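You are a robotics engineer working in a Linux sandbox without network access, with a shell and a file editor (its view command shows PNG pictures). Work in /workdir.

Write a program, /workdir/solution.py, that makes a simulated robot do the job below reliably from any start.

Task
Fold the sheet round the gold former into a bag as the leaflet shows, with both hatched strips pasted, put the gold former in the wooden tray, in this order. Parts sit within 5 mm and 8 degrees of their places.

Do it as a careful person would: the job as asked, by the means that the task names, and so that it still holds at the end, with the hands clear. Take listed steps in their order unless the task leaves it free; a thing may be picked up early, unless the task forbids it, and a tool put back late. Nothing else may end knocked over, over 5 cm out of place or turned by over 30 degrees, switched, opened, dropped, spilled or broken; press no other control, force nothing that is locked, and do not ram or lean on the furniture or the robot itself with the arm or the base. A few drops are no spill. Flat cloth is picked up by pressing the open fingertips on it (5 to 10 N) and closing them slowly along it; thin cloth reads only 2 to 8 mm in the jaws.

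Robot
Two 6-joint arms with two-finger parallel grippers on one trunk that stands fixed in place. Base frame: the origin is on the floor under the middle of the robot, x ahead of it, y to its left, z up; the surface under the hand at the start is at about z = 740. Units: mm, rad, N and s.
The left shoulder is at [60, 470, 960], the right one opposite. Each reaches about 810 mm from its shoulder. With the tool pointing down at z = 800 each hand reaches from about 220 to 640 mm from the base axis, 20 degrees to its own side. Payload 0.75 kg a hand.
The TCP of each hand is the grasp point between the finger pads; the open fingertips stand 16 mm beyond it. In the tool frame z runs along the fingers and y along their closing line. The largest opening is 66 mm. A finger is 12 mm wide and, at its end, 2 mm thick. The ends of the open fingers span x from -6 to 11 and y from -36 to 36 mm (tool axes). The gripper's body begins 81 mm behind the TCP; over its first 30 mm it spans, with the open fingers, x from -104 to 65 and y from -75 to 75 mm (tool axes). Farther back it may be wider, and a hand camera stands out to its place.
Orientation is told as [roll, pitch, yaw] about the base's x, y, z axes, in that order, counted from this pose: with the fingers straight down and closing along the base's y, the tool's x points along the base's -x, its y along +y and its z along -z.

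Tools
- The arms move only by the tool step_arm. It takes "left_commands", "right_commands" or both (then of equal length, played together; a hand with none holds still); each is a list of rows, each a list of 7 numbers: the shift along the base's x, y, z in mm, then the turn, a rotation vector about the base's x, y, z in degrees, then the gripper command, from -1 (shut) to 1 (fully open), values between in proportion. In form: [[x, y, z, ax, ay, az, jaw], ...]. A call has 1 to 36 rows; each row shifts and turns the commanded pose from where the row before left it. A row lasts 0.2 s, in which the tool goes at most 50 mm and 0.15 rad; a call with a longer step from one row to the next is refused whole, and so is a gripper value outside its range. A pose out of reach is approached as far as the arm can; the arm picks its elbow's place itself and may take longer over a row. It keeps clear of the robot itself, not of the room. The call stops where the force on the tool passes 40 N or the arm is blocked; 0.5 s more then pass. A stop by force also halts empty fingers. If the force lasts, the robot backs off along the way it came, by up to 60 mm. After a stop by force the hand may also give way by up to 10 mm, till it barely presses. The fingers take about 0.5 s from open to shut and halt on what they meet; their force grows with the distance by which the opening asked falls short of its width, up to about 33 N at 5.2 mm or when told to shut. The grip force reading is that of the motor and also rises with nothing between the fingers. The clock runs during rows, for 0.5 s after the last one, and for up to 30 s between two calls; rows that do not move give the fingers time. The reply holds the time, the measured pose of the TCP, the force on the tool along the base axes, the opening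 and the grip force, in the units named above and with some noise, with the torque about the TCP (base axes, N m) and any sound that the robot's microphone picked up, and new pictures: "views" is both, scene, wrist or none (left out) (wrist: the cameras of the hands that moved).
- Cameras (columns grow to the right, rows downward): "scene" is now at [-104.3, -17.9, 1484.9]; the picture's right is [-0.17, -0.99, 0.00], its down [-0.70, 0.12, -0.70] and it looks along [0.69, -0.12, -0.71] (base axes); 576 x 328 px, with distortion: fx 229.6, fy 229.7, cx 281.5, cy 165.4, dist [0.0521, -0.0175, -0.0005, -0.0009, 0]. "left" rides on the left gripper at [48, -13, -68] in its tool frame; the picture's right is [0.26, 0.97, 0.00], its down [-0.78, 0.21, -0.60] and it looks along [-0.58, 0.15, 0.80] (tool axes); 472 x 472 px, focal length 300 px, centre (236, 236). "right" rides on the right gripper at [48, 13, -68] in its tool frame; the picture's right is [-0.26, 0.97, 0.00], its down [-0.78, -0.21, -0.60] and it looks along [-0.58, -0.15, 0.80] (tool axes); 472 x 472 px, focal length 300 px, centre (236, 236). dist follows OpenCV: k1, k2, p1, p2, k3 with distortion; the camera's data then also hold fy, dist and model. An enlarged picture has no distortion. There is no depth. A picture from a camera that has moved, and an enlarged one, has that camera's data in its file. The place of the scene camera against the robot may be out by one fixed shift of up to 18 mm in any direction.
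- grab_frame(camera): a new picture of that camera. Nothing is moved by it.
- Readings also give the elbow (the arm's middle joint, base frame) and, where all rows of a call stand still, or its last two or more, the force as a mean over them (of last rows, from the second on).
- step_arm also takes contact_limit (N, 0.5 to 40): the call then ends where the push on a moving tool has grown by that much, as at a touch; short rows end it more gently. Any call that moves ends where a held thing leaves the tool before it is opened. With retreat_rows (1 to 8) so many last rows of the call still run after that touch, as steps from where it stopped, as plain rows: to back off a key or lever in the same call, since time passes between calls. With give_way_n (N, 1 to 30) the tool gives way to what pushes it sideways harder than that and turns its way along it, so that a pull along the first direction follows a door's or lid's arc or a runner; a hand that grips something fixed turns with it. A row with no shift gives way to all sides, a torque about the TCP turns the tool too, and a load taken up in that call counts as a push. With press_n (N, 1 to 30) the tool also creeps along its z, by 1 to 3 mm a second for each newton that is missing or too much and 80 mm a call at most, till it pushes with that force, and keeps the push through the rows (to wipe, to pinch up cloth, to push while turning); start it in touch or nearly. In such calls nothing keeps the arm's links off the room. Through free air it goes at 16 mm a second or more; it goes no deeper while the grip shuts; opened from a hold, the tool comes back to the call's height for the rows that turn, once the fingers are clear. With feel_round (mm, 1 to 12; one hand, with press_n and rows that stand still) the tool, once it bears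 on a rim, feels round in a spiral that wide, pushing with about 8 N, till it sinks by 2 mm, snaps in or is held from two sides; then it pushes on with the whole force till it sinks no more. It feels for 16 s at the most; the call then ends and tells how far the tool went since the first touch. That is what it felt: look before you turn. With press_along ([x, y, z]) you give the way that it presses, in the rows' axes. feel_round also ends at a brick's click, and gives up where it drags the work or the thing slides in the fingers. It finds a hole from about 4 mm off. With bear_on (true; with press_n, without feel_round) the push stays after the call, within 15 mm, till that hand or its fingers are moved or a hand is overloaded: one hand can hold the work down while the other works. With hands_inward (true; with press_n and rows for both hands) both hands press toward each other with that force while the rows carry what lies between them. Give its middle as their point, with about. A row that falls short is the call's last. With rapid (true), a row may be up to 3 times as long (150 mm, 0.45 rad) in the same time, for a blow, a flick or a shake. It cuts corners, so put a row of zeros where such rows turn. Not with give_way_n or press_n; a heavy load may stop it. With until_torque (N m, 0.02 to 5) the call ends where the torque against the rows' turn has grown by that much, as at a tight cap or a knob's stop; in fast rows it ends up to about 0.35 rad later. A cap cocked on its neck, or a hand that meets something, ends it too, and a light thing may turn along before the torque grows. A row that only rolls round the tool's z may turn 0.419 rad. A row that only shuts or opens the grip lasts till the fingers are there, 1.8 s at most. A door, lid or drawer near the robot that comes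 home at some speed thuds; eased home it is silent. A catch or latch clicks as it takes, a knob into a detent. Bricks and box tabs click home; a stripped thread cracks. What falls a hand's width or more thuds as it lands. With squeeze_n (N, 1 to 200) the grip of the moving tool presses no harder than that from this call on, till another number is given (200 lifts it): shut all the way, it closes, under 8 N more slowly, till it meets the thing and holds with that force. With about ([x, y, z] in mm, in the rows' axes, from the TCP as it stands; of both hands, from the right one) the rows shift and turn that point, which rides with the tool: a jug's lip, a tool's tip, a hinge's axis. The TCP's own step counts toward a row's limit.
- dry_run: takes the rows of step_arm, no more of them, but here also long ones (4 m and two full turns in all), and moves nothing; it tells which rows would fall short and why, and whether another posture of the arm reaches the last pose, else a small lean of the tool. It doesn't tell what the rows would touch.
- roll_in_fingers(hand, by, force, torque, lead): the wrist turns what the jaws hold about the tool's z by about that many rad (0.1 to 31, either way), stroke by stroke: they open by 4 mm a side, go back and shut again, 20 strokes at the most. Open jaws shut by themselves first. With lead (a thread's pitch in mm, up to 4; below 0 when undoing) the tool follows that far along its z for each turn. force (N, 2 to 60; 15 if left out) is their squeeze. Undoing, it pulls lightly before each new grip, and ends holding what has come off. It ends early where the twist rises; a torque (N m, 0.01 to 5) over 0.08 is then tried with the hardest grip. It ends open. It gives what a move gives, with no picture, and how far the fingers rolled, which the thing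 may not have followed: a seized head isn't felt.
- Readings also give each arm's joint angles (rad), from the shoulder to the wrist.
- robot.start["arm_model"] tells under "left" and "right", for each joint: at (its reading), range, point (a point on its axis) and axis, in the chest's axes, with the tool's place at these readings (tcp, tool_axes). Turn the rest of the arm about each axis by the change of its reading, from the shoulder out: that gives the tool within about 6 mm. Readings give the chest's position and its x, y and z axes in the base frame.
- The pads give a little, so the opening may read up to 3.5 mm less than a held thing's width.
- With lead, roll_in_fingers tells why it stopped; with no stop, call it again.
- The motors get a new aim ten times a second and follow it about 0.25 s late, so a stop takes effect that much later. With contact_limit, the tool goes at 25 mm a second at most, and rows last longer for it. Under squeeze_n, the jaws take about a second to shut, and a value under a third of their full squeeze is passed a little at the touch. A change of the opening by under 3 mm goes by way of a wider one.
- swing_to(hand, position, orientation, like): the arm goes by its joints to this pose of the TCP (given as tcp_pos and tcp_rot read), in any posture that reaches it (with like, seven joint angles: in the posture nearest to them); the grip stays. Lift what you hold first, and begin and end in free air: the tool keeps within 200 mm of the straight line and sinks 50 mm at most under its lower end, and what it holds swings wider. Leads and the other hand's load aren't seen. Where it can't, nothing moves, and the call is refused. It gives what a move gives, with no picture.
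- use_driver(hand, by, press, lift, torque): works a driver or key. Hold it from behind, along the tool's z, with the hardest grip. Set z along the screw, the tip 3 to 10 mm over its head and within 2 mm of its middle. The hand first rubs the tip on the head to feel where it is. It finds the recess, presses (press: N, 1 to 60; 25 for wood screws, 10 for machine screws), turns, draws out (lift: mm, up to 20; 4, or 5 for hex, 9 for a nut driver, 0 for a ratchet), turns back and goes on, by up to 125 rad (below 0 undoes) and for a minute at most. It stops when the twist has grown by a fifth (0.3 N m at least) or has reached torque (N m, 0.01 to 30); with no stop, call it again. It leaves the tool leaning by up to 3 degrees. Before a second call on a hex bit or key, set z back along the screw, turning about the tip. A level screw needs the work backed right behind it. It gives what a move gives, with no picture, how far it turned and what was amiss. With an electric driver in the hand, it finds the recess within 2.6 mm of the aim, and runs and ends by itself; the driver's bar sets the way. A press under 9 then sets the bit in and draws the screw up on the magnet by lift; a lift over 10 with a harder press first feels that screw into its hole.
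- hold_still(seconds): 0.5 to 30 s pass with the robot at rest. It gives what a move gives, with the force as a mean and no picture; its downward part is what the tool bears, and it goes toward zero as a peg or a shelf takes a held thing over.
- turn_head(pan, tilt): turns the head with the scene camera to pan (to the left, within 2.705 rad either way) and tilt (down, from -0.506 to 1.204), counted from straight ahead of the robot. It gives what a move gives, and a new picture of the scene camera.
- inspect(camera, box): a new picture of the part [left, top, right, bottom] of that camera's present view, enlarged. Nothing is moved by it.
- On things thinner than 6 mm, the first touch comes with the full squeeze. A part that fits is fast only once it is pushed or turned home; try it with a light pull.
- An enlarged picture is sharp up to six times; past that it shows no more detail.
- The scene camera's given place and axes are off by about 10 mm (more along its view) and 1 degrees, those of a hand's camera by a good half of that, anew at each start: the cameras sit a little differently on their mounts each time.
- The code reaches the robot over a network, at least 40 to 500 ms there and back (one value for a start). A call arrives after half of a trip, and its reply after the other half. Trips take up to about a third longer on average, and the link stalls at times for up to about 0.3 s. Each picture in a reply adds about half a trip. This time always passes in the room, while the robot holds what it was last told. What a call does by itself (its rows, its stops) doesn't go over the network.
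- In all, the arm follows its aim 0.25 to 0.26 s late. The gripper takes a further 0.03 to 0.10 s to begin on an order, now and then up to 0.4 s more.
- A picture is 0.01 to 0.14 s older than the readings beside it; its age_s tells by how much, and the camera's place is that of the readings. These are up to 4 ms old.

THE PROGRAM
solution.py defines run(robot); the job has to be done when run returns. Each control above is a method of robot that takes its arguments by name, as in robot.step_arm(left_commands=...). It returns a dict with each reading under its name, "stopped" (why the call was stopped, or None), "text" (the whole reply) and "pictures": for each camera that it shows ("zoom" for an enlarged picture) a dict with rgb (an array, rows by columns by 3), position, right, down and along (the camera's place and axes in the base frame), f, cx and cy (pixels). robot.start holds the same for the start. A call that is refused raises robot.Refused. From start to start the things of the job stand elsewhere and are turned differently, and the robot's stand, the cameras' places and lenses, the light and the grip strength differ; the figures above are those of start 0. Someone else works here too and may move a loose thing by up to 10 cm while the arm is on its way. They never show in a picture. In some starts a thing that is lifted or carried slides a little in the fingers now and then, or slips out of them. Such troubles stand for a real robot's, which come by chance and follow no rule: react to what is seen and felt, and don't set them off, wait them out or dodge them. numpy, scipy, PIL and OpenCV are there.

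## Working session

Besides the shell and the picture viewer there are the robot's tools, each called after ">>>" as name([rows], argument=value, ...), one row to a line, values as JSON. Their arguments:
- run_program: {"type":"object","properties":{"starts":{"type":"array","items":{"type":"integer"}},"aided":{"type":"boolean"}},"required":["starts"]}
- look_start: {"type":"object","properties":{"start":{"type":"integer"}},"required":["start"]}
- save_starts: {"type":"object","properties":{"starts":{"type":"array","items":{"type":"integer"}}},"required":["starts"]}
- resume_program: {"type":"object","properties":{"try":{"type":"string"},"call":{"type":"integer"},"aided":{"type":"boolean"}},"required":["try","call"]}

Start 0 reads:
time: 0.0
left_tcp_pos: [319.5, 313.8, 1024.5]
left_tcp_rot: [0.004, 0.009, -0.002]
left_wrist_force: [0.3, 0.0, -0.1]
left_wrist_torque: [-0.03, 0.01, -0.05]
left_width: 66.0
left_finger_force: 0.0
left_joint angles: [0.541, -0.171, 0.0, 1.881, 0.002, 1.442, 0.539]
left_elbow: [66.1, 466.0, 1266.0]
right_tcp_pos: [289.2, 4.7, 944.4]
right_tcp_rot: [-0.014, 0.007, 0.002]
right_wrist_force: [-0.3, -0.6, 0.0]
right_wrist_torque: [0.0, -0.03, 0.02]
right_width: 66.0
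right_finger_force: 0.0
right_joint angles: [1.121, 0.66, 0.0, 0.967, 0.002, 1.532, 1.119]
right_elbow: [160.2, -262.0, 1161.1]
chest position: [0.1, 0.1, 960.0]
chest axes: [[1.0, 0.0, 0.0], [0.0, 1.0, 0.0], [0.0, 0.0, 1.0]]
head pan, tilt: [-0.173, 0.792]
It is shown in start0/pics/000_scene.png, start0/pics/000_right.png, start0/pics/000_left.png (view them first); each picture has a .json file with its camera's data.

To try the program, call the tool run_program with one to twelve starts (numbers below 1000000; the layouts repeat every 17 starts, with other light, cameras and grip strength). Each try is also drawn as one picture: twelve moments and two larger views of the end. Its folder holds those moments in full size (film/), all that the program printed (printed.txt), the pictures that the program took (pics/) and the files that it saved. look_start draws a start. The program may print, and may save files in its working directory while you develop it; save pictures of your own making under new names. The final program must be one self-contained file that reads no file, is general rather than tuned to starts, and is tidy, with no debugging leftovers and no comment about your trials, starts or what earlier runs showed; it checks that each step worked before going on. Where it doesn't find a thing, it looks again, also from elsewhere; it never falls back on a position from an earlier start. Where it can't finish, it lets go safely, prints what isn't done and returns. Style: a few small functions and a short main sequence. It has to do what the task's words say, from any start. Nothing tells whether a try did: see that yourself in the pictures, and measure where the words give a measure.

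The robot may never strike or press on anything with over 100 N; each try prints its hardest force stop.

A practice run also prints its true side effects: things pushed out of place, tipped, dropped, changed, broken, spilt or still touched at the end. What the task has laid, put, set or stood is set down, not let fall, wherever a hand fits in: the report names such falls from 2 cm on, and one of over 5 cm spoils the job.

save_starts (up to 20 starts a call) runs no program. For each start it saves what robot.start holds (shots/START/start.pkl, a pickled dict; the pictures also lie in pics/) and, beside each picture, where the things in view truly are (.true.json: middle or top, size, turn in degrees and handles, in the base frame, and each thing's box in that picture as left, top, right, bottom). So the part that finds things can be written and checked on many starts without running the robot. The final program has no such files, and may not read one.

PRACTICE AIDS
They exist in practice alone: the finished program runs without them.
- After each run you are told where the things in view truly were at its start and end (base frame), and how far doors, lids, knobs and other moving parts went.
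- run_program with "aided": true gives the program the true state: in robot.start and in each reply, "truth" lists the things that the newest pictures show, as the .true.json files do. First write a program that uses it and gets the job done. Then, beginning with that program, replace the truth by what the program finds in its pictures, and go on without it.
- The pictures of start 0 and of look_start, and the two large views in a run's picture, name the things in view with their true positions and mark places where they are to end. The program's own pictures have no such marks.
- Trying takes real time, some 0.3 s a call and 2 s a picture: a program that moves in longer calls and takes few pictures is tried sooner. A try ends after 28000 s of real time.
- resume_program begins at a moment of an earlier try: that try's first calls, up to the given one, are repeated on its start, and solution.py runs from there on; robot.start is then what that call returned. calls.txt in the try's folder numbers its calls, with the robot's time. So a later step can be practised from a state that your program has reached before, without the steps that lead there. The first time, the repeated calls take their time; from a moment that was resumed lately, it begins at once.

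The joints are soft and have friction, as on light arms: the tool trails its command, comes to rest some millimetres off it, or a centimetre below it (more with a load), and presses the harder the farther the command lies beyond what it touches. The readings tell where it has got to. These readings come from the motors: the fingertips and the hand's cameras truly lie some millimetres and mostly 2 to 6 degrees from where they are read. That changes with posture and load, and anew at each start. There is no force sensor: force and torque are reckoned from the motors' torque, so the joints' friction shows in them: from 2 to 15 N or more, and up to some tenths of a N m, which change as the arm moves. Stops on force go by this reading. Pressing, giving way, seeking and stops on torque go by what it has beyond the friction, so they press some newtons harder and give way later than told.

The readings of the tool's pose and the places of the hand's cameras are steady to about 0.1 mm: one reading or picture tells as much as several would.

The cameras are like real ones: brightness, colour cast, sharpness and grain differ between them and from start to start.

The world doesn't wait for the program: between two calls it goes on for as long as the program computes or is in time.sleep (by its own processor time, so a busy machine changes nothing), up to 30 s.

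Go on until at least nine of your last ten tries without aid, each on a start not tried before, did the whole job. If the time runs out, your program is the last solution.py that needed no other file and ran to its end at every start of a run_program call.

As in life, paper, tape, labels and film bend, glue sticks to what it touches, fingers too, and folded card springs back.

```bash
cd /workdir; ls -laR . | head -60; cat start0/pics/*.json
```

```text
.:
total 16
drwxr-xr-x  4 agent agent 4096 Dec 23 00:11 .
drwxr-xr-x 22 root  root  4096 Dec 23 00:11 ..
drwxr-xr-x  2 agent agent 4096 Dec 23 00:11 pics
drwxr-xr-x  3 agent agent 4096 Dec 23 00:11 start0

./pics:
total 8
drwxr-xr-x 2 agent agent 4096 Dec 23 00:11 .
drwxr-xr-x 4 agent agent 4096 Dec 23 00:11 ..

./start0:
total 12
drwxr-xr-x 3 agent agent 4096 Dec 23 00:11 .
drwxr-xr-x 4 agent agent 4096 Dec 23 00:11 ..
drwxr-xr-x 2 agent agent 4096 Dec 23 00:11 pics

./start0/pics:
total 852
drwxr-xr-x 2 agent agent   4096 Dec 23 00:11 .
drwxr-xr-x 3 agent agent   4096 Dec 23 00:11 ..
-rw-r--r-- 1 agent agent    195 Jan  1  1970 000_left.json
-rw-r--r-- 1 agent agent 313658 Jan  1  1970 000_left.png
-rw-r--r-- 1 agent agent    193 Jan  1  1970 000_right.json
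-rw-r--r-- 1 agent agent 276481 Jan  1  1970 000_right.png
-rw-r--r-- 1 agent agent    278 Jan  1  1970 000_scene.json
-rw-r--r-- 1 agent agent 257542 Jan  1  1970 000_scene.png
{"position": [272.2, 300.9, 1092.8], "right": [-0.2545, 0.9671, 0.0039], "down": [0.7804, 0.203, 0.5915], "along": [0.5711, 0.1536, -0.8063], "f": 299.6, "cx": 236.0, "cy": 236.0, "age_s": 0.043}{"position": [242.5, 17.4, 1012.5], "right": [0.255, 0.9668, -0.0163], "down": [0.78, -0.1957, 0.5944], "along": [0.5715, -0.1643, -0.804], "f": 299.6, "cx": 236.0, "cy": 236.0, "age_s": 0.036}{"position": [-104.3, -17.9, 1484.9], "right": [-0.1716, -0.9852, 0.0], "down": [-0.7019, 0.1223, -0.7017], "along": [0.6913, -0.1204, -0.7125], "f": 229.6, "cx": 281.5, "cy": 165.4, "fy": 229.7, "dist": [0.0521, -0.0175, -0.0005, -0.0009, 0], "model": "radial", "age_s": 0.019}
```

View /workdir/start0/pics/000_scene.png

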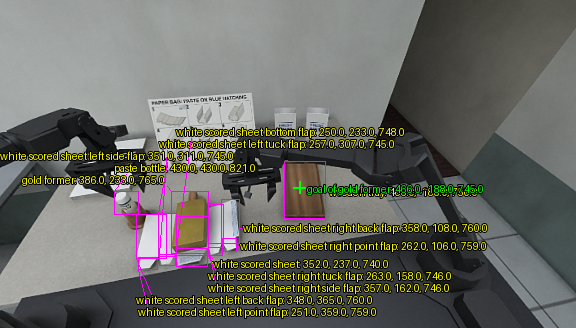

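View /workdir/start0/pics/000_right.png

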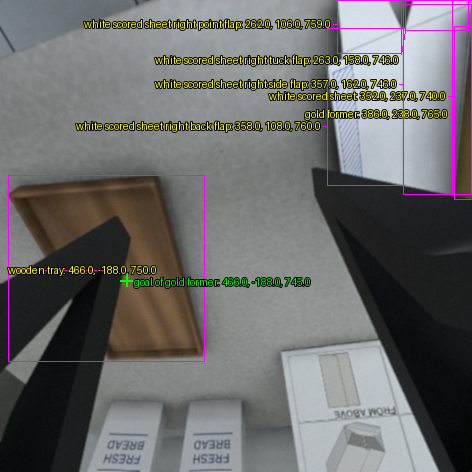

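View /workdir/start0/pics/000_left.png

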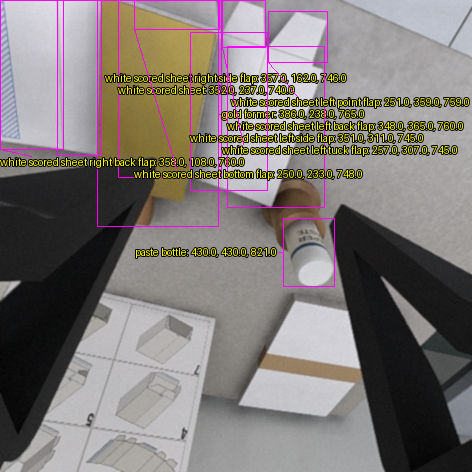

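>>> save_starts(starts=[0,1,2,3,4,5,6,7,8,9,10,11,12,13,14,15,16])

```text
shots/0: start.pkl, pics/000_scene.true.json, pics/000_right.true.json, pics/000_left.true.json
shots/1: start.pkl, pics/000_scene.true.json, pics/000_right.true.json, pics/000_left.true.json
shots/2: start.pkl, pics/000_scene.true.json, pics/000_right.true.json, pics/000_left.true.json
shots/3: start.pkl, pics/000_scene.true.json, pics/000_right.true.json, pics/000_left.true.json
shots/4: start.pkl, pics/000_scene.true.json, pics/000_right.true.json, pics/000_left.true.json
shots/5: start.pkl, pics/000_scene.true.json, pics/000_right.true.json, pics/000_left.true.json
shots/6: start.pkl, pics/000_scene.true.json, pics/000_right.true.json, pics/000_left.true.json
shots/7: start.pkl, pics/000_scene.true.json, pics/000_right.true.json, pics/000_left.true.json
shots/8: start.pkl, pics/000_scene.true.json, pics/000_right.true.json, pics/000_left.true.json
shots/9: start.pkl, pics/000_scene.true.json, pics/000_right.true.json, pics/000_left.true.json
shots/10: start.pkl, pics/000_scene.true.json, pics/000_right.true.json, pics/000_left.true.json
shots/11: start.pkl, pics/000_scene.true.json, pics/000_right.true.json, pics/000_left.true.json
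shots/12: start.pkl, pics/000_scene.true.json, pics/000_right.true.json, pics/000_left.true.json
shots/13: start.pkl, pics/000_scene.true.json, pics/000_right.true.json, pics/000_left.true.json
shots/14: start.pkl, pics/000_scene.true.json, pics/000_right.true.json, pics/000_left.true.json
shots/15: start.pkl, pics/000_scene.true.json, pics/000_right.true.json, pics/000_left.true.json
shots/16: start.pkl, pics/000_scene.true.json, pics/000_right.true.json, pics/000_left.true.json
```

```bash
cd /workdir; ls -R shots | head -40; cat shots/0/pics/*scene.true.json; nproc; free -g; python3 -V; pip list 2>/dev/null
```

```text
shots:
0
1
10
11
12
13
14
15
16
2
3
4
5
6
7
8
9

shots/0:
pics
start.pkl

shots/0/pics:
000_left.json
000_left.png
000_left.true.json
000_right.json
000_right.png
000_right.true.json
000_scene.json
000_scene.png
000_scene.true.json

shots/1:
pics
start.pkl

shots/1/pics:
000_left.json
{"time_s": 0.0, "things": [{"name": "white scored sheet", "centre": [352.0, 237.0, 740.0], "size": [100.0, 163.0, 1.0], "yaw": -88.0, "tilt": 0, "foot_top_z": [740.0, 741.0], "box": [176, 216, 208, 255]}, {"name": "gold former", "centre": [386.0, 238.0, 765.0], "size": [98.0, 222.0, 48.0], "yaw": -88.0, "tilt": 0, "foot_top_z": [741.0, 789.0], "box": [171, 191, 208, 253]}, {"name": "tray", "top": [466.0, -188.0, 745.0], "size": [138.0, 278.0], "yaw": -100.0}, {"name": "white scored sheet right point flap", "centre": [262.0, 106.0, 759.0], "handles": [[252.0, 101.0, 761.0]], "moves": "turns", "axis": [-0.04, 0.95, -0.31], "pivot": [277.0, 110.0, 758.0], "now": -0.0, "shut_open": [90.0, 0.0], "box": [222, 238, 236, 251]}, {"name": "white scored sheet right back flap", "centre": [358.0, 108.0, 760.0], "moves": "turns", "axis": [-1.0, -0.04, 0.0], "pivot": [358.0, 137.0, 751.0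], "now": 6.4, "shut_open": [90.0, 0.0], "box": [221, 199, 239, 243]}, {"name": "paste bottle", "centre": [430.0, 430.0, 821.0], "size": [38.0, 38.0, 126.0], "yaw": -90.0, "tilt": 0, "foot_top_z": [758.0, 884.0], "box": [114, 191, 138, 214]}, {"name": "white scored sheet right tuck flap", "centre": [263.0, 158.0, 746.0], "handles": [[255.0, 158.0, 746.0]], "moves": "turns", "axis": [-0.04, 0.98, -0.2], "pivot": [277.0, 158.0, 746.0], "now": -0.0, "shut_open": [90.0, 0.0], "box": [208, 243, 222, 255]}, {"name": "white scored sheet right side flap", "centre": [357.0, 162.0, 746.0], "moves": "turns", "axis": [-1.0, -0.04, 0.0], "pivot": [356.0, 187.0, 740.0], "now": 11.4, "shut_open": [90.0, 0.0], "box": [208, 204, 223, 247]}, {"name": "white scored sheet left back flap", "centre": [348.0, 365.0, 760.0], "moves": "turns", "axis": [1.0, 0.04, 0.0], "pivot": [350.0, 336.0, 750.0], "now": 6.4, "shut_open": [90.0, 0.0], "box": [136, 214, 166, 258]}, {"name": "white scored sheet left point flap", "centre": [251.0, 359.0, 759.0], "handles": [[241.0, 363.0, 760.0]], "moves": "turns", "axis": [-0.04, 0.95, 0.31], "pivot": [267.0, 356.0, 758.0], "now": -0.0, "shut_open": [90.0, 0.0], "box": [138, 257, 157, 269]}, {"name": "white scored sheet left side flap", "centre": [351.0, 311.0, 745.0], "moves": "turns", "axis": [1.0, 0.04, 0.0], "pivot": [352.0, 287.0, 740.0], "now": 11.4, "shut_open": [90.0, 0.0], "box": [158, 213, 176, 256]}, {"name": "white scored sheet left tuck flap", "centre": [257.0, 307.0, 745.0], "handles": [[249.0, 307.0, 745.0]], "moves": "turns", "axis": [-0.04, 0.98, 0.2], "pivot": [271.0, 308.0, 745.0], "now": -0.0, "shut_open": [90.0, 0.0], "box": [159, 254, 175, 265]}, {"name": "white scored sheet bottom flap", "centre": [250.0, 233.0, 748.0], "handles": [[233.0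, 232.0, 754.0]], "moves": "turns", "axis": [-0.04, 1.0, 0.0], "pivot": [271.0, 233.0, 740.0], "now": 19.9, "shut_open": [90.0, 0.0], "box": [176, 248, 207, 266]}, {"name": "wooden tray", "centre": [466.0, -188.0, 750.0], "size": [150.0, 290.0, 20.0], "yaw": -100.0, "tilt": 0, "foot_top_z": [740.0, 760.0], "box": [284, 161, 325, 218]}]}2
               total        used        free      shared  buff/cache   available
Mem:               3           0           3           0           0           3
Swap:              0           0           0
Python 3.13.15
```

```bash
cd /workdir; cat > show.py <<'E'
import json,pickle,sys
for s in range(17):
    t=json.load(open(f'shots/{s}/pics/000_scene.true.json'))['things']
    d={x['name']:x for x in t}
    st=pickle.load(open(f'shots/{s}/start.pkl','rb'))
    print(s,[ (k,d[k].get('centre'),d[k].get('yaw'),d[k].get('size')) for k in ['white scored sheet','gold former','paste bottle','wooden tray'] if k in d], [k for k in d if 'sheet' not in k and k not in ('gold former','paste bottle','wooden tray','tray')])
    print('    ',st['left_tcp_pos'],st['right_tcp_pos'],st['chest position'],st['head pan, tilt'])
st=pickle.load(open(f'shots/0/start.pkl','rb'))
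for k,v in st.items():
    if k!='pictures': print(k,v)
E
python3 show.py
cat > solution.py <<'E'
def run(robot):
    robot.inspect(camera='scene', box=[140,85,260,165])
    robot.inspect(camera='scene', box=[100,175,260,280])
    robot.inspect(camera='left', box=[0,280,230,472])
E
```

```text
0 [('white scored sheet', [352.0, 237.0, 740.0], -88.0, [100.0, 163.0, 1.0]), ('gold former', [386.0, 238.0, 765.0], -88.0, [98.0, 222.0, 48.0]), ('paste bottle', [430.0, 430.0, 821.0], -90.0, [38.0, 38.0, 126.0]), ('wooden tray', [466.0, -188.0, 750.0], -100.0, [150.0, 290.0, 20.0])] []
     [319.5, 313.8, 1024.5] [289.2, 4.7, 944.4] [0.1, 0.1, 960.0] [-0.173, 0.792]
1 [('white scored sheet', [397.0, 165.0, 740.0], -63.0, [100.0, 163.0, 1.0]), ('gold former', [427.0, 180.0, 765.0], -63.0, [98.0, 222.0, 48.0]), ('paste bottle', [430.0, 430.0, 821.0], -90.0, [38.0, 38.0, 126.0]), ('wooden tray', [438.0, -116.0, 750.0], -68.0, [150.0, 290.0, 20.0])] ['leaflet']
     [418.2, 359.6, 979.0] [289.5, -23.2, 1057.9] [-0.1, -0.1, 959.9] [0.213, 0.819]
2 [('white scored sheet', [440.0, 115.0, 740.0], 129.0, [100.0, 163.0, 1.0]), ('gold former', [415.0, 93.0, 765.0], 129.0, [98.0, 222.0, 48.0]), ('paste bottle', [480.0, 330.0, 821.0], -90.0, [38.0, 38.0, 126.0]), ('wooden tray', [557.0, -287.0, 750.0], -103.0, [150.0, 290.0, 20.0])] []
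     [327.8, 134.8, 992.5] [337.2, -105.7, 1017.8] [0.2, 0.1, 960.1] [-0.07, 0.876]
3 [('white scored sheet', [461.0, 129.0, 740.0], 142.0, [100.0, 163.0, 1.0]), ('gold former', [440.0, 102.0, 765.0], 142.0, [98.0, 222.0, 48.0]), ('paste bottle', [480.0, 330.0, 821.0], -90.0, [38.0, 38.0, 126.0]), ('wooden tray', [426.0, -216.0, 750.0], -87.0, [150.0, 290.0, 20.0])] ['leaflet']
     [390.0, 226.4, 975.6] [332.6, -120.2, 985.0] [0.0, 0.0, 960.2] [-0.099, 1.025]
4 [('white scored sheet', [348.0, 166.0, 740.0], -94.0, [100.0, 163.0, 1.0]), ('gold former', [381.0, 163.0, 765.0], -94.0, [98.0, 222.0, 48.0]), ('paste bottle', [430.0, 430.0, 821.0], -90.0, [38.0, 38.0, 126.0]), ('wooden tray', [399.0, -83.0, 750.0], -95.0, [150.0, 290.0, 20.0])] ['leaflet']
     [379.8, 342.7, 1036.9] [288.4, -28.7, 1015.7] [0.1, -0.1, 960.0] [0.389, 0.958]
5 [('white scored sheet', [410.0, 79.0, 740.0], -20.0, [100.0, 163.0, 1.0]), ('gold former', [422.0, 111.0, 765.0], -20.0, [98.0, 222.0, 48.0]), ('paste bottle', [380.0, 430.0, 821.0], -90.0, [38.0, 38.0, 126.0]), ('wooden tray', [384.0, -198.0, 750.0], -72.0, [150.0, 290.0, 20.0])] []
     [324.3, 142.8, 1024.3] [336.6, -108.7, 1005.6] [0.0, 0.1, 960.0] [-0.134, 0.956]
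6 [('white scored sheet', [387.0, 248.0, 740.0], -149.0, [100.0, 163.0, 1.0]), ('gold former', [405.0, 219.0, 765.0], -149.0, [98.0, 222.0, 48.0]), ('paste bottle', [330.0, 480.0, 821.0], -90.0, [38.0, 38.0, 126.0]), ('wooden tray', [366.0, -133.0, 750.0], -86.0, [150.0, 290.0, 20.0])] ['leaflet', 'finished printed bag']
     [368.6, 351.0, 989.0] [351.6, -36.1, 988.8] [0.1, -0.0, 960.0] [-0.164, 1.052]
7 [('white scored sheet', [419.0, 119.0, 740.0], -147.0, [100.0, 163.0, 1.0]), ('gold former', [437.0, 91.0, 765.0], -147.0, [98.0, 222.0, 48.0]), ('paste bottle', [480.0, 430.0, 821.0], -90.0, [38.0, 38.0, 126.0]), ('wooden tray', [532.0, -175.0, 750.0], -90.0, [150.0, 290.0, 20.0])] []
     [312.4, 167.1, 1059.3] [331.8, -122.4, 1031.3] [0.1, -0.1, 960.1] [-0.059, 0.841]
8 [('white scored sheet', [408.0, 120.0, 740.0], 107.0, [100.0, 163.0, 1.0]), ('gold former', [376.0, 110.0, 765.0], 107.0, [98.0, 222.0, 48.0]), ('paste bottle', [380.0, 430.0, 821.0], -90.0, [38.0, 38.0, 126.0]), ('wooden tray', [405.0, -125.0, 750.0], -86.0, [150.0, 290.0, 20.0])] ['leaflet']
     [369.8, 195.1, 996.5] [334.0, -118.0, 1049.8] [0.1, 0.1, 959.8] [0.038, 0.798]
9 [('white scored sheet', [359.0, 3.0, 740.0], 106.0, [100.0, 163.0, 1.0]), ('gold former', [327.0, -6.0, 765.0], 106.0, [98.0, 222.0, 48.0]), ('paste bottle', [380.0, 330.0, 821.0], -90.0, [38.0, 38.0, 126.0]), ('wooden tray', [470.0, -242.0, 750.0], -96.0, [150.0, 290.0, 20.0])] ['leaflet', 'finished printed bag']
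     [275.0, 91.4, 1059.8] [364.9, -202.9, 1019.7] [0.2, -0.0, 959.9] [-0.23, 1.105]
10 [('white scored sheet', [481.0, 98.0, 740.0], 125.0, [100.0, 163.0, 1.0]), ('gold former', [453.0, 79.0, 765.0], 125.0, [98.0, 222.0, 48.0]), ('paste bottle', [480.0, 380.0, 821.0], -90.0, [38.0, 38.0, 126.0]), ('wooden tray', [450.0, -181.0, 750.0], -87.0, [150.0, 290.0, 20.0])] ['leaflet']
     [405.7, 188.4, 966.4] [333.8, -116.1, 1001.1] [-0.1, 0.1, 959.8] [-0.264, 0.937]
11 [('white scored sheet', [330.0, 203.0, 740.0], -97.0, [100.0, 163.0, 1.0]), ('gold former', [364.0, 199.0, 765.0], -97.0, [98.0, 222.0, 48.0]), ('paste bottle', [380.0, 430.0, 821.0], -90.0, [38.0, 38.0, 126.0]), ('wooden tray', [395.0, -82.0, 750.0], -72.0, [150.0, 290.0, 20.0])] ['banded paper ream']
     [415.0, 421.3, 1029.9] [289.6, -4.6, 945.2] [-0.0, 0.1, 959.8] [-0.065, 0.789]
12 [('white scored sheet', [371.0, 152.0, 740.0], 145.0, [100.0, 163.0, 1.0]), ('gold former', [352.0, 125.0, 765.0], 145.0, [98.0, 222.0, 48.0]), ('paste bottle', [430.0, 380.0, 821.0], -90.0, [38.0, 38.0, 126.0]), ('wooden tray', [521.0, -204.0, 750.0], -91.0, [150.0, 290.0, 20.0])] ['leaflet']
     [374.2, 186.7, 1006.0] [281.0, -71.8, 1067.0] [0.1, -0.2, 960.0] [-0.173, 0.876]
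13 [('white scored sheet', [439.0, 254.0, 740.0], 119.0, [100.0, 163.0, 1.0]), ('gold former', [409.0, 238.0, 765.0], 119.0, [98.0, 222.0, 48.0]), ('paste bottle', [380.0, 530.0, 821.0], -90.0, [38.0, 38.0, 126.0]), ('wooden tray', [399.0, -35.0, 750.0], -98.0, [150.0, 290.0, 20.0])] ['leaflet', 'finished printed bag']
     [392.6, 387.5, 1066.9] [353.5, 1.0, 969.6] [0.1, -0.1, 960.1] [0.316, 0.806]
14 [('white scored sheet', [437.0, 225.0, 740.0], 78.0, [100.0, 163.0, 1.0]), ('gold former', [404.0, 233.0, 765.0], 78.0, [98.0, 222.0, 48.0]), ('paste bottle', [380.0, 480.0, 821.0], -90.0, [38.0, 38.0, 126.0]), ('wooden tray', [435.0, -137.0, 750.0], -74.0, [150.0, 290.0, 20.0])] ['leaflet']
     [336.3, 336.6, 1038.7] [348.6, -62.3, 1007.2] [0.1, 0.1, 960.1] [-0.325, 0.89]
15 [('white scored sheet', [380.0, 83.0, 740.0], -27.0, [100.0, 163.0, 1.0]), ('gold former', [395.0, 113.0, 765.0], -27.0, [98.0, 222.0, 48.0]), ('paste bottle', [430.0, 380.0, 821.0], -90.0, [38.0, 38.0, 126.0]), ('wooden tray', [490.0, -237.0, 750.0], -79.0, [150.0, 290.0, 20.0])] ['leaflet']
     [370.0, 195.1, 1008.1] [314.5, -162.3, 1069.9] [-0.1, -0.0, 960.0] [-0.058, 1.002]
16 [('white scored sheet', [377.0, 256.0, 740.0], -1.0, [100.0, 163.0, 1.0]), ('gold former', [377.0, 290.0, 765.0], -1.0, [98.0, 222.0, 48.0]), ('paste bottle', [380.0, 480.0, 821.0], -90.0, [38.0, 38.0, 126.0]), ('wooden tray', [358.0, -157.0, 750.0], -63.0, [150.0, 290.0, 20.0])] ['leaflet']
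     [355.9, 309.4, 1065.9] [288.5, 12.2, 944.4] [0.1, 0.1, 959.9] [0.087, 0.92]
stopped None
text time: 0.0
left_tcp_pos: [319.5, 313.8, 1024.5]
left_tcp_rot: [0.004, 0.009, -0.002]
left_wrist_force: [0.3, 0.0, -0.1]
left_wrist_torque: [-0.03, 0.01, -0.05]
left_width: 66.0
left_finger_force: 0.0
left_joint angles: [0.541, -0.171, 0.0, 1.881, 0.002, 1.442, 0.539]
left_elbow: [66.1, 466.0, 1266.0]
right_tcp_pos: [289.2, 4.7, 944.4]
right_tcp_rot: [-0.014, 0.007, 0.002]
right_wrist_force: [-0.3, -0.6, 0.0]
right_wrist_torque: [0.0, -0.03, 0.02]
right_width: 66.0
right_finger_force: 0.0
right_joint angles: [1.121, 0.66, 0.0, 0.967, 0.002, 1.532, 1.119]
right_elbow: [160.2, -262.0, 1161.1]
chest position: [0.1, 0.1, 960.0]
chest axes: [[1.0, 0.0, 0.0], [0.0, 1.0, 0.0], [0.0, 0.0, 1.0]]
head pan, tilt: [-0.173, 0.792]
time 0.0
left_tcp_pos [319.5, 313.8, 1024.5]
left_tcp_rot [0.004, 0.009, -0.002]
left_wrist_force [0.3, 0.0, -0.1]
left_wrist_torque [-0.03, 0.01, -0.05]
left_width 66.0
left_finger_force 0.0
left_joint angles [0.541, -0.171, 0.0, 1.881, 0.002, 1.442, 0.539]
left_elbow [66.1, 466.0, 1266.0]
right_tcp_pos [289.2, 4.7, 944.4]
right_tcp_rot [-0.014, 0.007, 0.002]
right_wrist_force [-0.3, -0.6, 0.0]
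right_wrist_torque [0.0, -0.03, 0.02]
right_width 66.0
right_finger_force 0.0
right_joint angles [1.121, 0.66, 0.0, 0.967, 0.002, 1.532, 1.119]
right_elbow [160.2, -262.0, 1161.1]
chest position [0.1, 0.1, 960.0]
chest axes [[1.0, 0.0, 0.0], [0.0, 1.0, 0.0], [0.0, 0.0, 1.0]]
head pan, tilt [-0.173, 0.792]
arm_model {'left': {'at': [0.54105, -0.17174, 0.0, 1.88129, 0.00209, 1.44112, 0.53861], 'range': [[-3.05433, 3.05433], [-1.81514, 1.22173], [0.0, 0.0], [0.03491, 3.10669], [-3.05433, 3.05433], [-1.8326, 2.19911], [-3.05433, 3.05433]], 'point': [[60.0, 470.0, -48.1], [60.0, 470.0, 0.0], [60.0, 470.0, 0.0], [66.4, 466.2, 305.8], [236.1, 364.2, 278.1], [321.0, 313.2, 264.3], [320.1, 313.5, 159.5]], 'axis': [[0.0, 0.0, -1.0], [0.515, 0.8572, 0.0], [0.0, 0.0, 0.0], [0.515, 0.8572, 0.0], [-0.849, 0.5101, 0.1383], [0.5148, 0.8573, -0.0021], [0.0088, -0.0028, 1.0]], 'slides': [False, False, False, False, False, False, False], 'tcp': [319.4, 313.7, 64.5], 'tool_axes': [[-1.0, 0.0013, 0.008], [0.0014, 1.0, 0.0028], [-0.008, 0.0028, -1.0]]}, 'right': {'at': [1.12102, 0.65921, 0.0, 0.96744, 0.00087, 1.5317, 1.11876], 'range': [[-3.05433, 3.05433], [-1.81514, 1.22173], [0.0, 0.0], [0.03491, 3.10669], [-3.05433, 3.05433], [-1.8326, 2.19911], [-3.05433, 3.05433]], 'point': [[60.0, -470.0, -48.0], [60.0, -470.0, 0.0], [60.0, -470.0, 0.0], [160.4, -262.1, 200.7], [247.2, -82.3, 189.5], [290.6, 7.6, 183.9], [289.7, 6.1, 79.2]], 'axis': [[0.0, 0.0, 1.0], [-0.9005, 0.4348, 0.0], [0.0, 0.0, 0.0], [-0.9005, 0.4348, 0.0], [0.4341, 0.8991, -0.0559], [-0.9005, 0.4348, 0.0009], [-0.0081, -0.0147, -0.9999]], 'slides': [False, False, False, False, False, False, False], 'tcp': [289.1, 4.7, -15.8], 'tool_axes': [[-1.0, -0.0013, 0.0074], [-0.0014, 0.9999, -0.0147], [-0.0073, -0.0147, -0.9999]]}}
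```

>>> run_program(starts=[0])

```text
start 0: the program ran to its end; ended at 0 s after 3 calls; force stops 0; side effects: none; picture: runs/002_start0/film.png
truly, at the start (base frame, mm): white scored sheet middle [352.0, 237.0, 740.0], turned -88.0 degrees; gold former middle [386.0, 238.0, 765.0], turned -88.0 degrees; tray top [466.0, -188.0, 745.0], turned -100.0 degrees; white scored sheet right point flap middle [262.0, 106.0, 759.0], turned to -0.0 degrees (shut 90.0, open 0.0); white scored sheet right back flap middle [358.0, 108.0, 760.0], turned to 6.4 degrees (shut 90.0, open 0.0); paste bottle middle [430.0, 430.0, 821.0], turned -90.0 degrees; white scored sheet right tuck flap middle [263.0, 158.0, 746.0], turned to -0.0 degrees (shut 90.0, open 0.0); white scored sheet right side flap middle [357.0, 162.0, 746.0], turned to 11.4 degrees (shut 90.0, open 0.0); white scored sheet left back flap middle [348.0, 365.0, 760.0], turned to 6.4 degrees (shut 90.0, open 0.0); white scored sheet left point flap middle [251.0, 359.0, 759.0], turned to -0.0 degrees (shut 90.0, open 0.0); white scored sheet left side flap middle [351.0, 311.0, 745.0], turned to 11.4 degrees (shut 90.0, open 0.0); white scored sheet left tuck flap middle [257.0, 307.0, 745.0], turned to -0.0 degrees (shut 90.0, open 0.0); white scored sheet bottom flap middle [250.0, 233.0, 748.0], turned to 19.9 degrees (shut 90.0, open 0.0); wooden tray middle [466.0, -188.0, 750.0], turned -100.0 degrees
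truly, at the end (base frame, mm): white scored sheet middle [352.0, 237.0, 740.0], turned -88.0 degrees; gold former middle [386.0, 238.0, 765.0], turned -88.0 degrees; tray top [466.0, -188.0, 745.0], turned -100.0 degrees; white scored sheet right point flap middle [262.0, 106.0, 759.0], turned to -0.0 degrees (shut 90.0, open 0.0); white scored sheet right back flap middle [358.0, 108.0, 760.0], turned to 6.4 degrees (shut 90.0, open 0.0); paste bottle middle [430.0, 430.0, 821.0], turned -90.0 degrees; white scored sheet right tuck flap middle [263.0, 158.0, 746.0], turned to -0.0 degrees (shut 90.0, open 0.0); white scored sheet right side flap middle [357.0, 162.0, 746.0], turned to 11.4 degrees (shut 90.0, open 0.0); white scored sheet left back flap middle [348.0, 365.0, 760.0], turned to 6.4 degrees (shut 90.0, open 0.0); white scored sheet left point flap middle [251.0, 359.0, 759.0], turned to -0.0 degrees (shut 90.0, open 0.0); white scored sheet left side flap middle [351.0, 311.0, 745.0], turned to 11.4 degrees (shut 90.0, open 0.0); white scored sheet left tuck flap middle [257.0, 307.0, 745.0], turned to -0.0 degrees (shut 90.0, open 0.0); white scored sheet bottom flap middle [250.0, 233.0, 748.0], turned to 19.9 degrees (shut 90.0, open 0.0); wooden tray middle [466.0, -188.0, 750.0], turned -100.0 degrees
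truly, parts that move: white scored sheet right point flap turns from 90 (shut) to 0 (open) degrees: -0 at the start, -0 to -0 on the way, -0 at the end; white scored sheet right back flap turns from 90 (shut) to 0 (open) degrees: 6.4 at the start, 6.4 to 6.4 on the way, 6.4 at the end; white scored sheet right tuck flap turns from 90 (shut) to 0 (open) degrees: -0 at the start, -0 to -0 on the way, -0 at the end; white scored sheet right side flap turns from 90 (shut) to 0 (open) degrees: 11.4 at the start, 11.4 to 11.4 on the way, 11.4 at the end; white scored sheet left back flap turns from 90 (shut) to 0 (open) degrees: 6.4 at the start, 6.4 to 6.4 on the way, 6.4 at the end; white scored sheet left point flap turns from 90 (shut) to 0 (open) degrees: -0 at the start, -0 to -0 on the way, -0 at the end; white scored sheet left side flap turns from 90 (shut) to 0 (open) degrees: 11.4 at the start, 11.4 to 11.4 on the way, 11.4 at the end; white scored sheet left tuck flap turns from 90 (shut) to 0 (open) degrees: -0 at the start, -0 to -0 on the way, -0 at the end
```

```bash
cd /workdir; ls -R runs pics| head -60; cat runs/002_start0/calls.txt; cat runs/002_start0/pics/*.json
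```

```text
pics:

runs:
002_start0

runs/002_start0:
calls.txt
film
film.png
pics
printed.txt
solution.py

runs/002_start0/film:
00_0s.png
01_0s.png
02_0s.png
03_0s.png
04_0s.png
05_0s.png
06_0s.png
07_0s.png
08_0s.png
09_0s.png
10_0s.png
11_0s.png

runs/002_start0/pics:
000_left.json
000_left.png
000_right.json
000_right.png
000_scene.json
000_scene.png
001_zoom.json
001_zoom.png
002_zoom.json
002_zoom.png
003_zoom.json
003_zoom.png
1 0.1 s inspect
2 0.2 s inspect
3 0.3 s inspect
{"position": [272.2, 300.9, 1092.8], "right": [-0.2545, 0.9671, 0.0039], "down": [0.7804, 0.203, 0.5915], "along": [0.5711, 0.1536, -0.8063], "f": 299.6, "cx": 236.0, "cy": 236.0, "age_s": 0.043}{"position": [242.5, 17.4, 1012.5], "right": [0.255, 0.9668, -0.0163], "down": [0.78, -0.1957, 0.5944], "along": [0.5715, -0.1643, -0.804], "f": 299.6, "cx": 236.0, "cy": 236.0, "age_s": 0.036}{"position": [-104.3, -17.9, 1484.9], "right": [-0.1716, -0.9852, 0.0], "down": [-0.7019, 0.1223, -0.7017], "along": [0.6913, -0.1204, -0.7125], "f": 229.6, "cx": 281.5, "cy": 165.4, "fy": 229.7, "dist": [0.0521, -0.0175, -0.0005, -0.0009, 0], "model": "radial", "age_s": 0.019}{"position": [-104.3, -17.9, 1484.9], "right": [-0.1716, -0.9852, 0.0], "down": [-0.7019, 0.1223, -0.7017], "along": [0.6913, -0.1204, -0.7125], "f": 943.1, "cx": 616.9, "cy": 327.6, "age_s": 0.022}{"position": [-104.3, -17.9, 1484.9], "right": [-0.1716, -0.9852, 0.0], "down": [-0.7019, 0.1223, -0.7017], "along": [0.6913, -0.1204, -0.7125], "f": 721.9, "cx": 599.1, "cy": -29.8, "age_s": 0.042}{"position": [272.2, 300.9, 1092.8], "right": [-0.2545, 0.9671, 0.0039], "down": [0.7804, 0.203, 0.5915], "along": [0.5712, 0.1536, -0.8063], "f": 614.7, "cx": 484.3, "cy": -12.3, "age_s": 0.019}
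```

View /workdir/runs/002_start0/film.png

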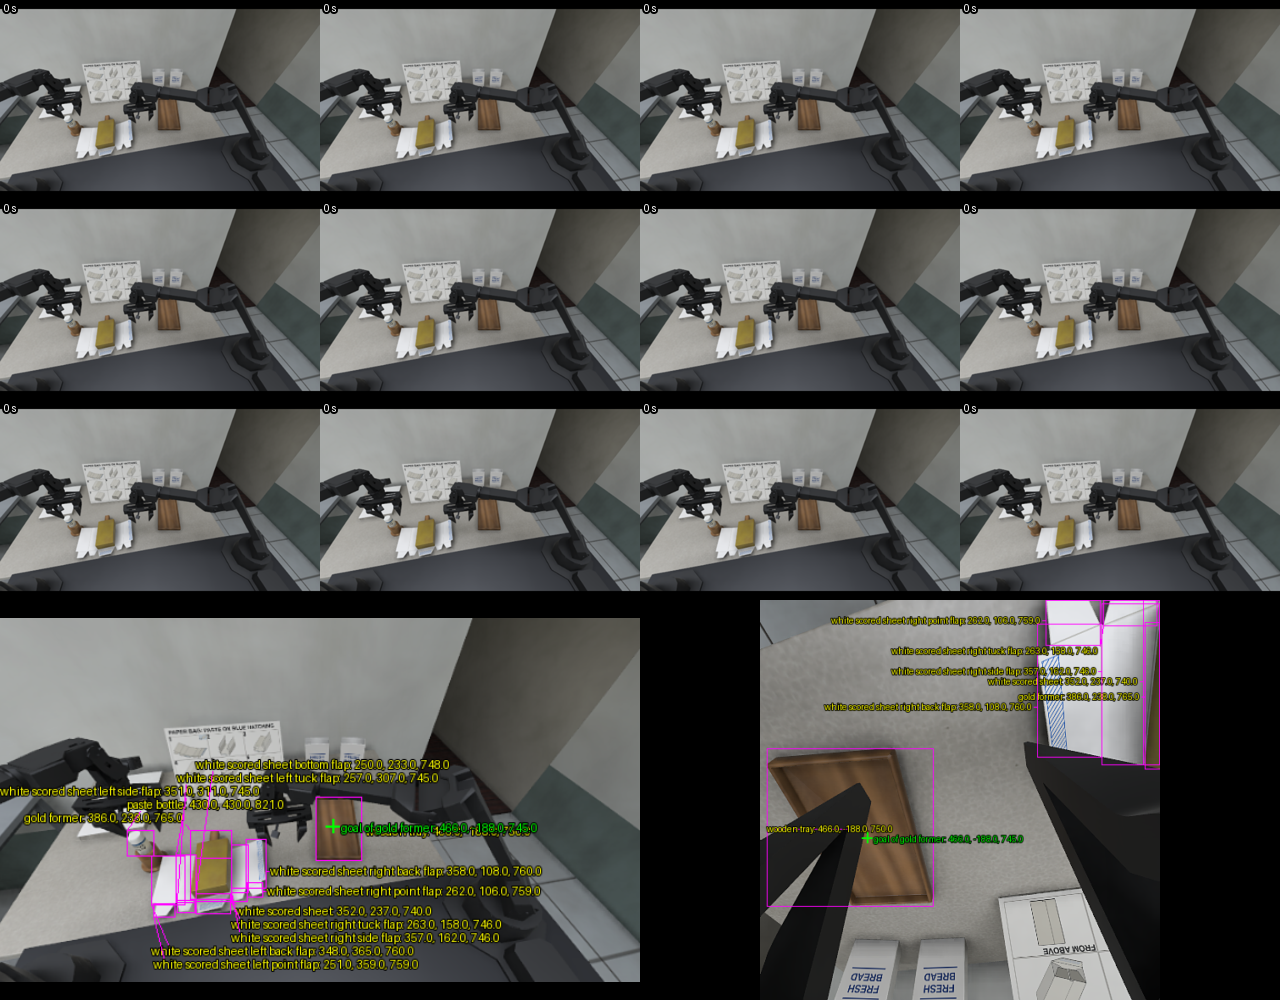

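View /workdir/runs/002_start0/pics/001_zoom.png

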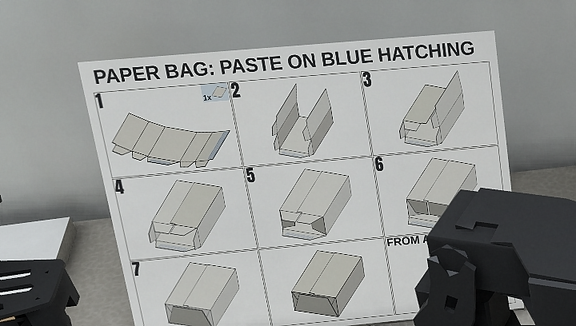

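View /workdir/runs/002_start0/pics/002_zoom.png

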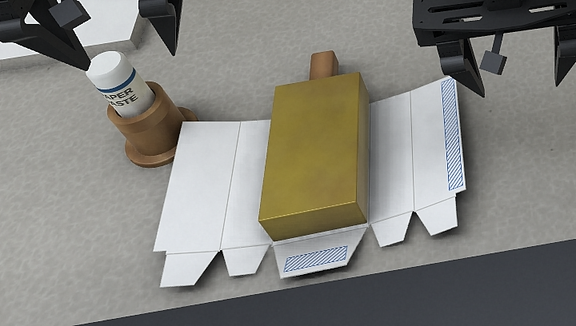

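```bash
cd /workdir; cat > solution.py <<'E'
import numpy as np
from PIL import Image
def run(robot):
    robot.step_arm(right_commands=[[0,-40,10,0,0,0,1]]*6)
    ims=[]
    for b in ([150,95,246,150],[160,130,256,185],[95,185,191,240],[130,215,226,270],[170,185,266,240],[170,215,266,270]):
        r=robot.inspect(camera='scene', box=b)
        ims.append(r['pictures']['zoom']['rgb'])
    print([i.shape for i in ims])
    # left camera toward leaflet
    r=robot.step_arm(left_commands=[[15,-5,-5,0,-6,0,1]]*8,views='both')
    print(r['text'])
    for b in ([0,0,236,236],[236,0,472,236],[0,236,236,472],[118,118,354,354]):
        r=robot.inspect(camera='left', box=b)
E
```

```text
(no output)
```

>>> run_program(starts=[0])

```text
start 0: the program ran to its end; ended at 5 s after 12 calls; force stops 0; side effects: none; picture: runs/003_start0/film.png
truly, at the start (base frame, mm): white scored sheet middle [352.0, 237.0, 740.0], turned -88.0 degrees; gold former middle [386.0, 238.0, 765.0], turned -88.0 degrees; tray top [466.0, -188.0, 745.0], turned -100.0 degrees; white scored sheet right point flap middle [262.0, 106.0, 759.0], turned to -0.0 degrees (shut 90.0, open 0.0); white scored sheet right back flap middle [358.0, 108.0, 760.0], turned to 6.4 degrees (shut 90.0, open 0.0); paste bottle middle [430.0, 430.0, 821.0], turned -90.0 degrees; white scored sheet right tuck flap middle [263.0, 158.0, 746.0], turned to -0.0 degrees (shut 90.0, open 0.0); white scored sheet right side flap middle [357.0, 162.0, 746.0], turned to 11.4 degrees (shut 90.0, open 0.0); white scored sheet left back flap middle [348.0, 365.0, 760.0], turned to 6.4 degrees (shut 90.0, open 0.0); white scored sheet left point flap middle [251.0, 359.0, 759.0], turned to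 -0.0 degrees (shut 90.0, open 0.0); white scored sheet left side flap middle [351.0, 311.0, 745.0], turned to 11.4 degrees (shut 90.0, open 0.0); white scored sheet left tuck flap middle [257.0, 307.0, 745.0], turned to -0.0 degrees (shut 90.0, open 0.0); white scored sheet bottom flap middle [250.0, 233.0, 748.0], turned to 19.9 degrees (shut 90.0, open 0.0); wooden tray middle [466.0, -188.0, 750.0], turned -100.0 degrees
truly, at the end (base frame, mm): white scored sheet middle [352.0, 237.0, 740.0], turned -88.0 degrees; gold former middle [386.0, 238.0, 765.0], turned -88.0 degrees; tray top [466.0, -188.0, 745.0], turned -100.0 degrees; paste bottle middle [430.0, 430.0, 821.0], turned -90.0 degrees; white scored sheet left back flap middle [348.0, 365.0, 760.0], turned to 6.4 degrees (shut 90.0, open 0.0); white scored sheet left side flap middle [351.0, 311.0, 745.0], turned to 11.4 degrees (shut 90.0, open 0.0); white scored sheet right side flap middle [357.0, 162.0, 746.0], turned to 11.4 degrees (shut 90.0, open 0.0); white scored sheet right back flap middle [358.0, 108.0, 760.0], turned to 6.4 degrees (shut 90.0, open 0.0); white scored sheet left tuck flap middle [257.0, 307.0, 745.0], turned to -0.0 degrees (shut 90.0, open 0.0); white scored sheet left point flap middle [251.0, 359.0, 759.0], turned to -0.0 degrees (shut 90.0, open 0.0); white scored sheet bottom flap middle [250.0, 233.0, 748.0], turned to 19.9 degrees (shut 90.0, open 0.0); wooden tray middle [466.0, -188.0, 750.0], turned -100.0 degrees; white scored sheet right tuck flap middle [263.0, 158.0, 746.0], turned to -0.0 degrees (shut 90.0, open 0.0); white scored sheet right point flap middle [262.0, 106.0, 759.0], turned to -0.0 degrees (shut 90.0, open 0.0); leaflet middle [763.0,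 179.0, 873.0], turned -92.0 degrees
truly, parts that move: white scored sheet right point flap turns from 90 (shut) to 0 (open) degrees: -0 at the start, -0 to -0 on the way, -0 at the end; white scored sheet right back flap turns from 90 (shut) to 0 (open) degrees: 6.4 at the start, 6.4 to 6.4 on the way, 6.4 at the end; white scored sheet right tuck flap turns from 90 (shut) to 0 (open) degrees: -0 at the start, -0 to -0 on the way, -0 at the end; white scored sheet right side flap turns from 90 (shut) to 0 (open) degrees: 11.4 at the start, 11.4 to 11.4 on the way, 11.4 at the end; white scored sheet left back flap turns from 90 (shut) to 0 (open) degrees: 6.4 at the start, 6.4 to 6.4 on the way, 6.4 at the end; white scored sheet left point flap turns from 90 (shut) to 0 (open) degrees: -0 at the start, -0 to -0 on the way, -0 at the end; white scored sheet left side flap turns from 90 (shut) to 0 (open) degrees: 11.4 at the start, 11.4 to 11.4 on the way, 11.4 at the end; white scored sheet left tuck flap turns from 90 (shut) to 0 (open) degrees: -0 at the start, -0 to -0 on the way, -0 at the end
[(326, 576, 3), (326, 576, 3), (326, 576, 3), (326, 576, 3), (326, 576, 3), (326, 576, 3)]
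time: 4.7
left_tcp_pos: [440.0, 277.0, 988.7]
left_tcp_rot: [-0.014, -0.832, 0.014]
left_wrist_force: [2.1, -0.8, 4.3]
left_wrist_torque: [0.17, 0.06, 0.21]
left_width: 66.0
left_finger_force: 0.2
left_joint angles: [0.693, -0.077, 0.0, 2.133, -0.958, 0.611, 1.379]
left_elbow: [88.0, 447.0, 1263.9]
right_tcp_pos: [289.9, -233.4, 1005.2]
right_tcp_rot: [-0.011, 0.012, 0.002]
right_wrist_force: [5.7, 6.7, 1.5]
right_wrist_torque: [0.08, -0.16, -0.02]
right_width: 66.0
right_finger_force: 0.0
right_joint angles: [0.799, -0.068, 0.0, 1.834, 0.002, 1.391, 0.796]
right_elbow: [87.2, -441.7, 1263.0]
left joints allow a turn about the tool's z of: [4.363, -1.571]
chest position: [0.1, 0.1, 960.0]
chest axes: [[1.0, 0.0, 0.0], [0.0, 1.0, 0.0], [0.0, 0.0, 1.0]]
head pan, tilt: [-0.173, 0.792]
```

```bash
cd /workdir; cat > mont.py <<'E'
import sys
from PIL import Image, ImageDraw
# usage: mont.py out cols scale files...
out=sys.argv[1]; cols=int(sys.argv[2]); sc=float(sys.argv[3]); fs=sys.argv[4:]
ims=[Image.open(f).convert('RGB') for f in fs]
ims=[i.resize((int(i.width*sc),int(i.height*sc)),Image.LANCZOS) for i in ims]
w=max(i.width for i in ims);h=max(i.height for i in ims)
rows=(len(ims)+cols-1)//cols
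M=Image.new('RGB',(w*cols,h*rows))
for k,i in enumerate(ims):
    ImageDraw.Draw(i).text((3,3),'/'.join(fs[k].split('/')[-3:]).replace('pics/','').replace('.png',''),fill=(255,0,0))
    M.paste(i,((k%cols)*w,(k//cols)*h))
M.save(out)
E
ls runs/003_start0/pics/*.png; python3 mont.py pics/m1.png 2 1.3 runs/003_start0/pics/00[1-6]_zoom.png;  python3 mont.py pics/m2.png 3 1.1 runs/003_start0/pics/007_left.png runs/003_start0/pics/00[89]_zoom.png runs/003_start0/pics/01*_zoom.png
```

```text
runs/003_start0/pics/000_left.png
runs/003_start0/pics/000_right.png
runs/003_start0/pics/000_scene.png
runs/003_start0/pics/002_zoom.png
runs/003_start0/pics/003_zoom.png
runs/003_start0/pics/004_zoom.png
runs/003_start0/pics/005_zoom.png
runs/003_start0/pics/006_zoom.png
runs/003_start0/pics/007_zoom.png
runs/003_start0/pics/008_left.png
runs/003_start0/pics/008_scene.png
runs/003_start0/pics/009_zoom.png
runs/003_start0/pics/010_zoom.png
runs/003_start0/pics/011_zoom.png
runs/003_start0/pics/012_zoom.pngTraceback (most recent call last):
  File "/workdir/mont.py", line 5, in <module>
    ims=[Image.open(f).convert('RGB') for f in fs]
         ~~~~~~~~~~^^^
    fp = builtins.open(filename, "rb")
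FileNotFoundError: [Errno 2] No such file or directory: 'runs/003_start0/pics/007_left.png'
```

View /workdir/pics/m1.png

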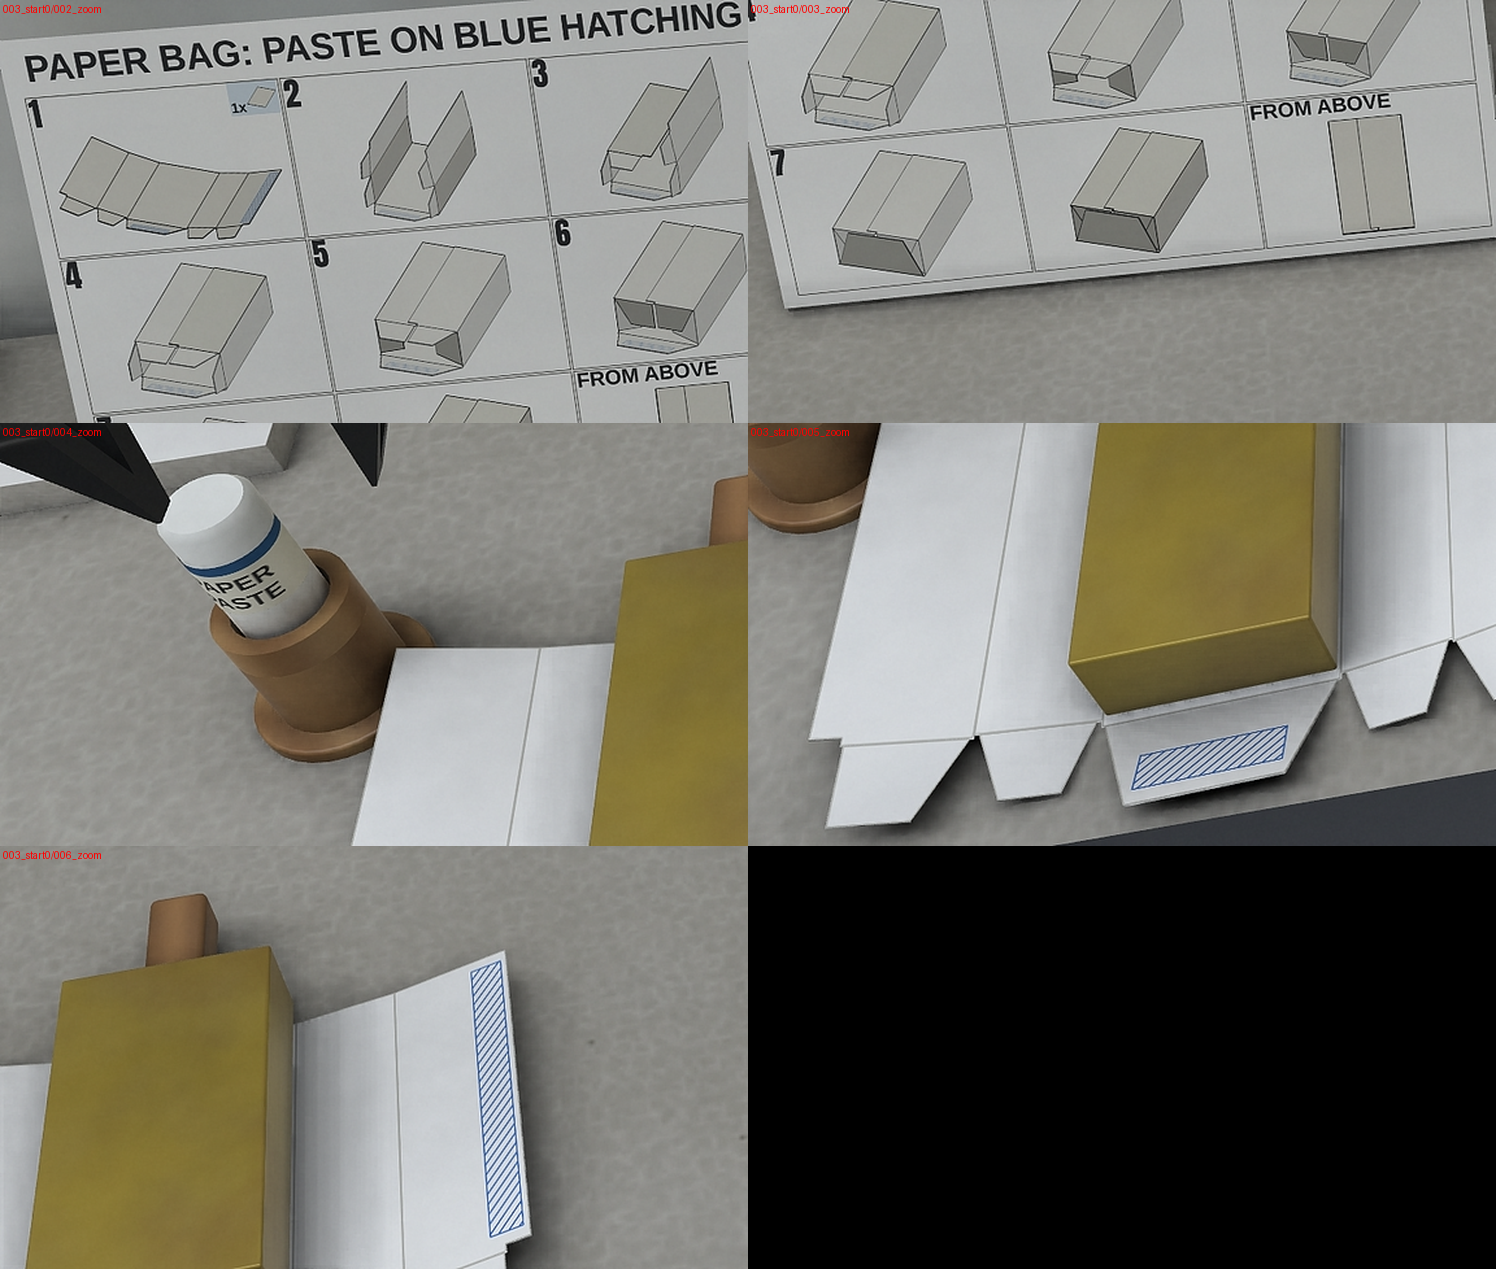

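View /workdir/pics/m2.png

```text
The path /workdir/pics/m2.png does not exist. Please provide a valid path.
```

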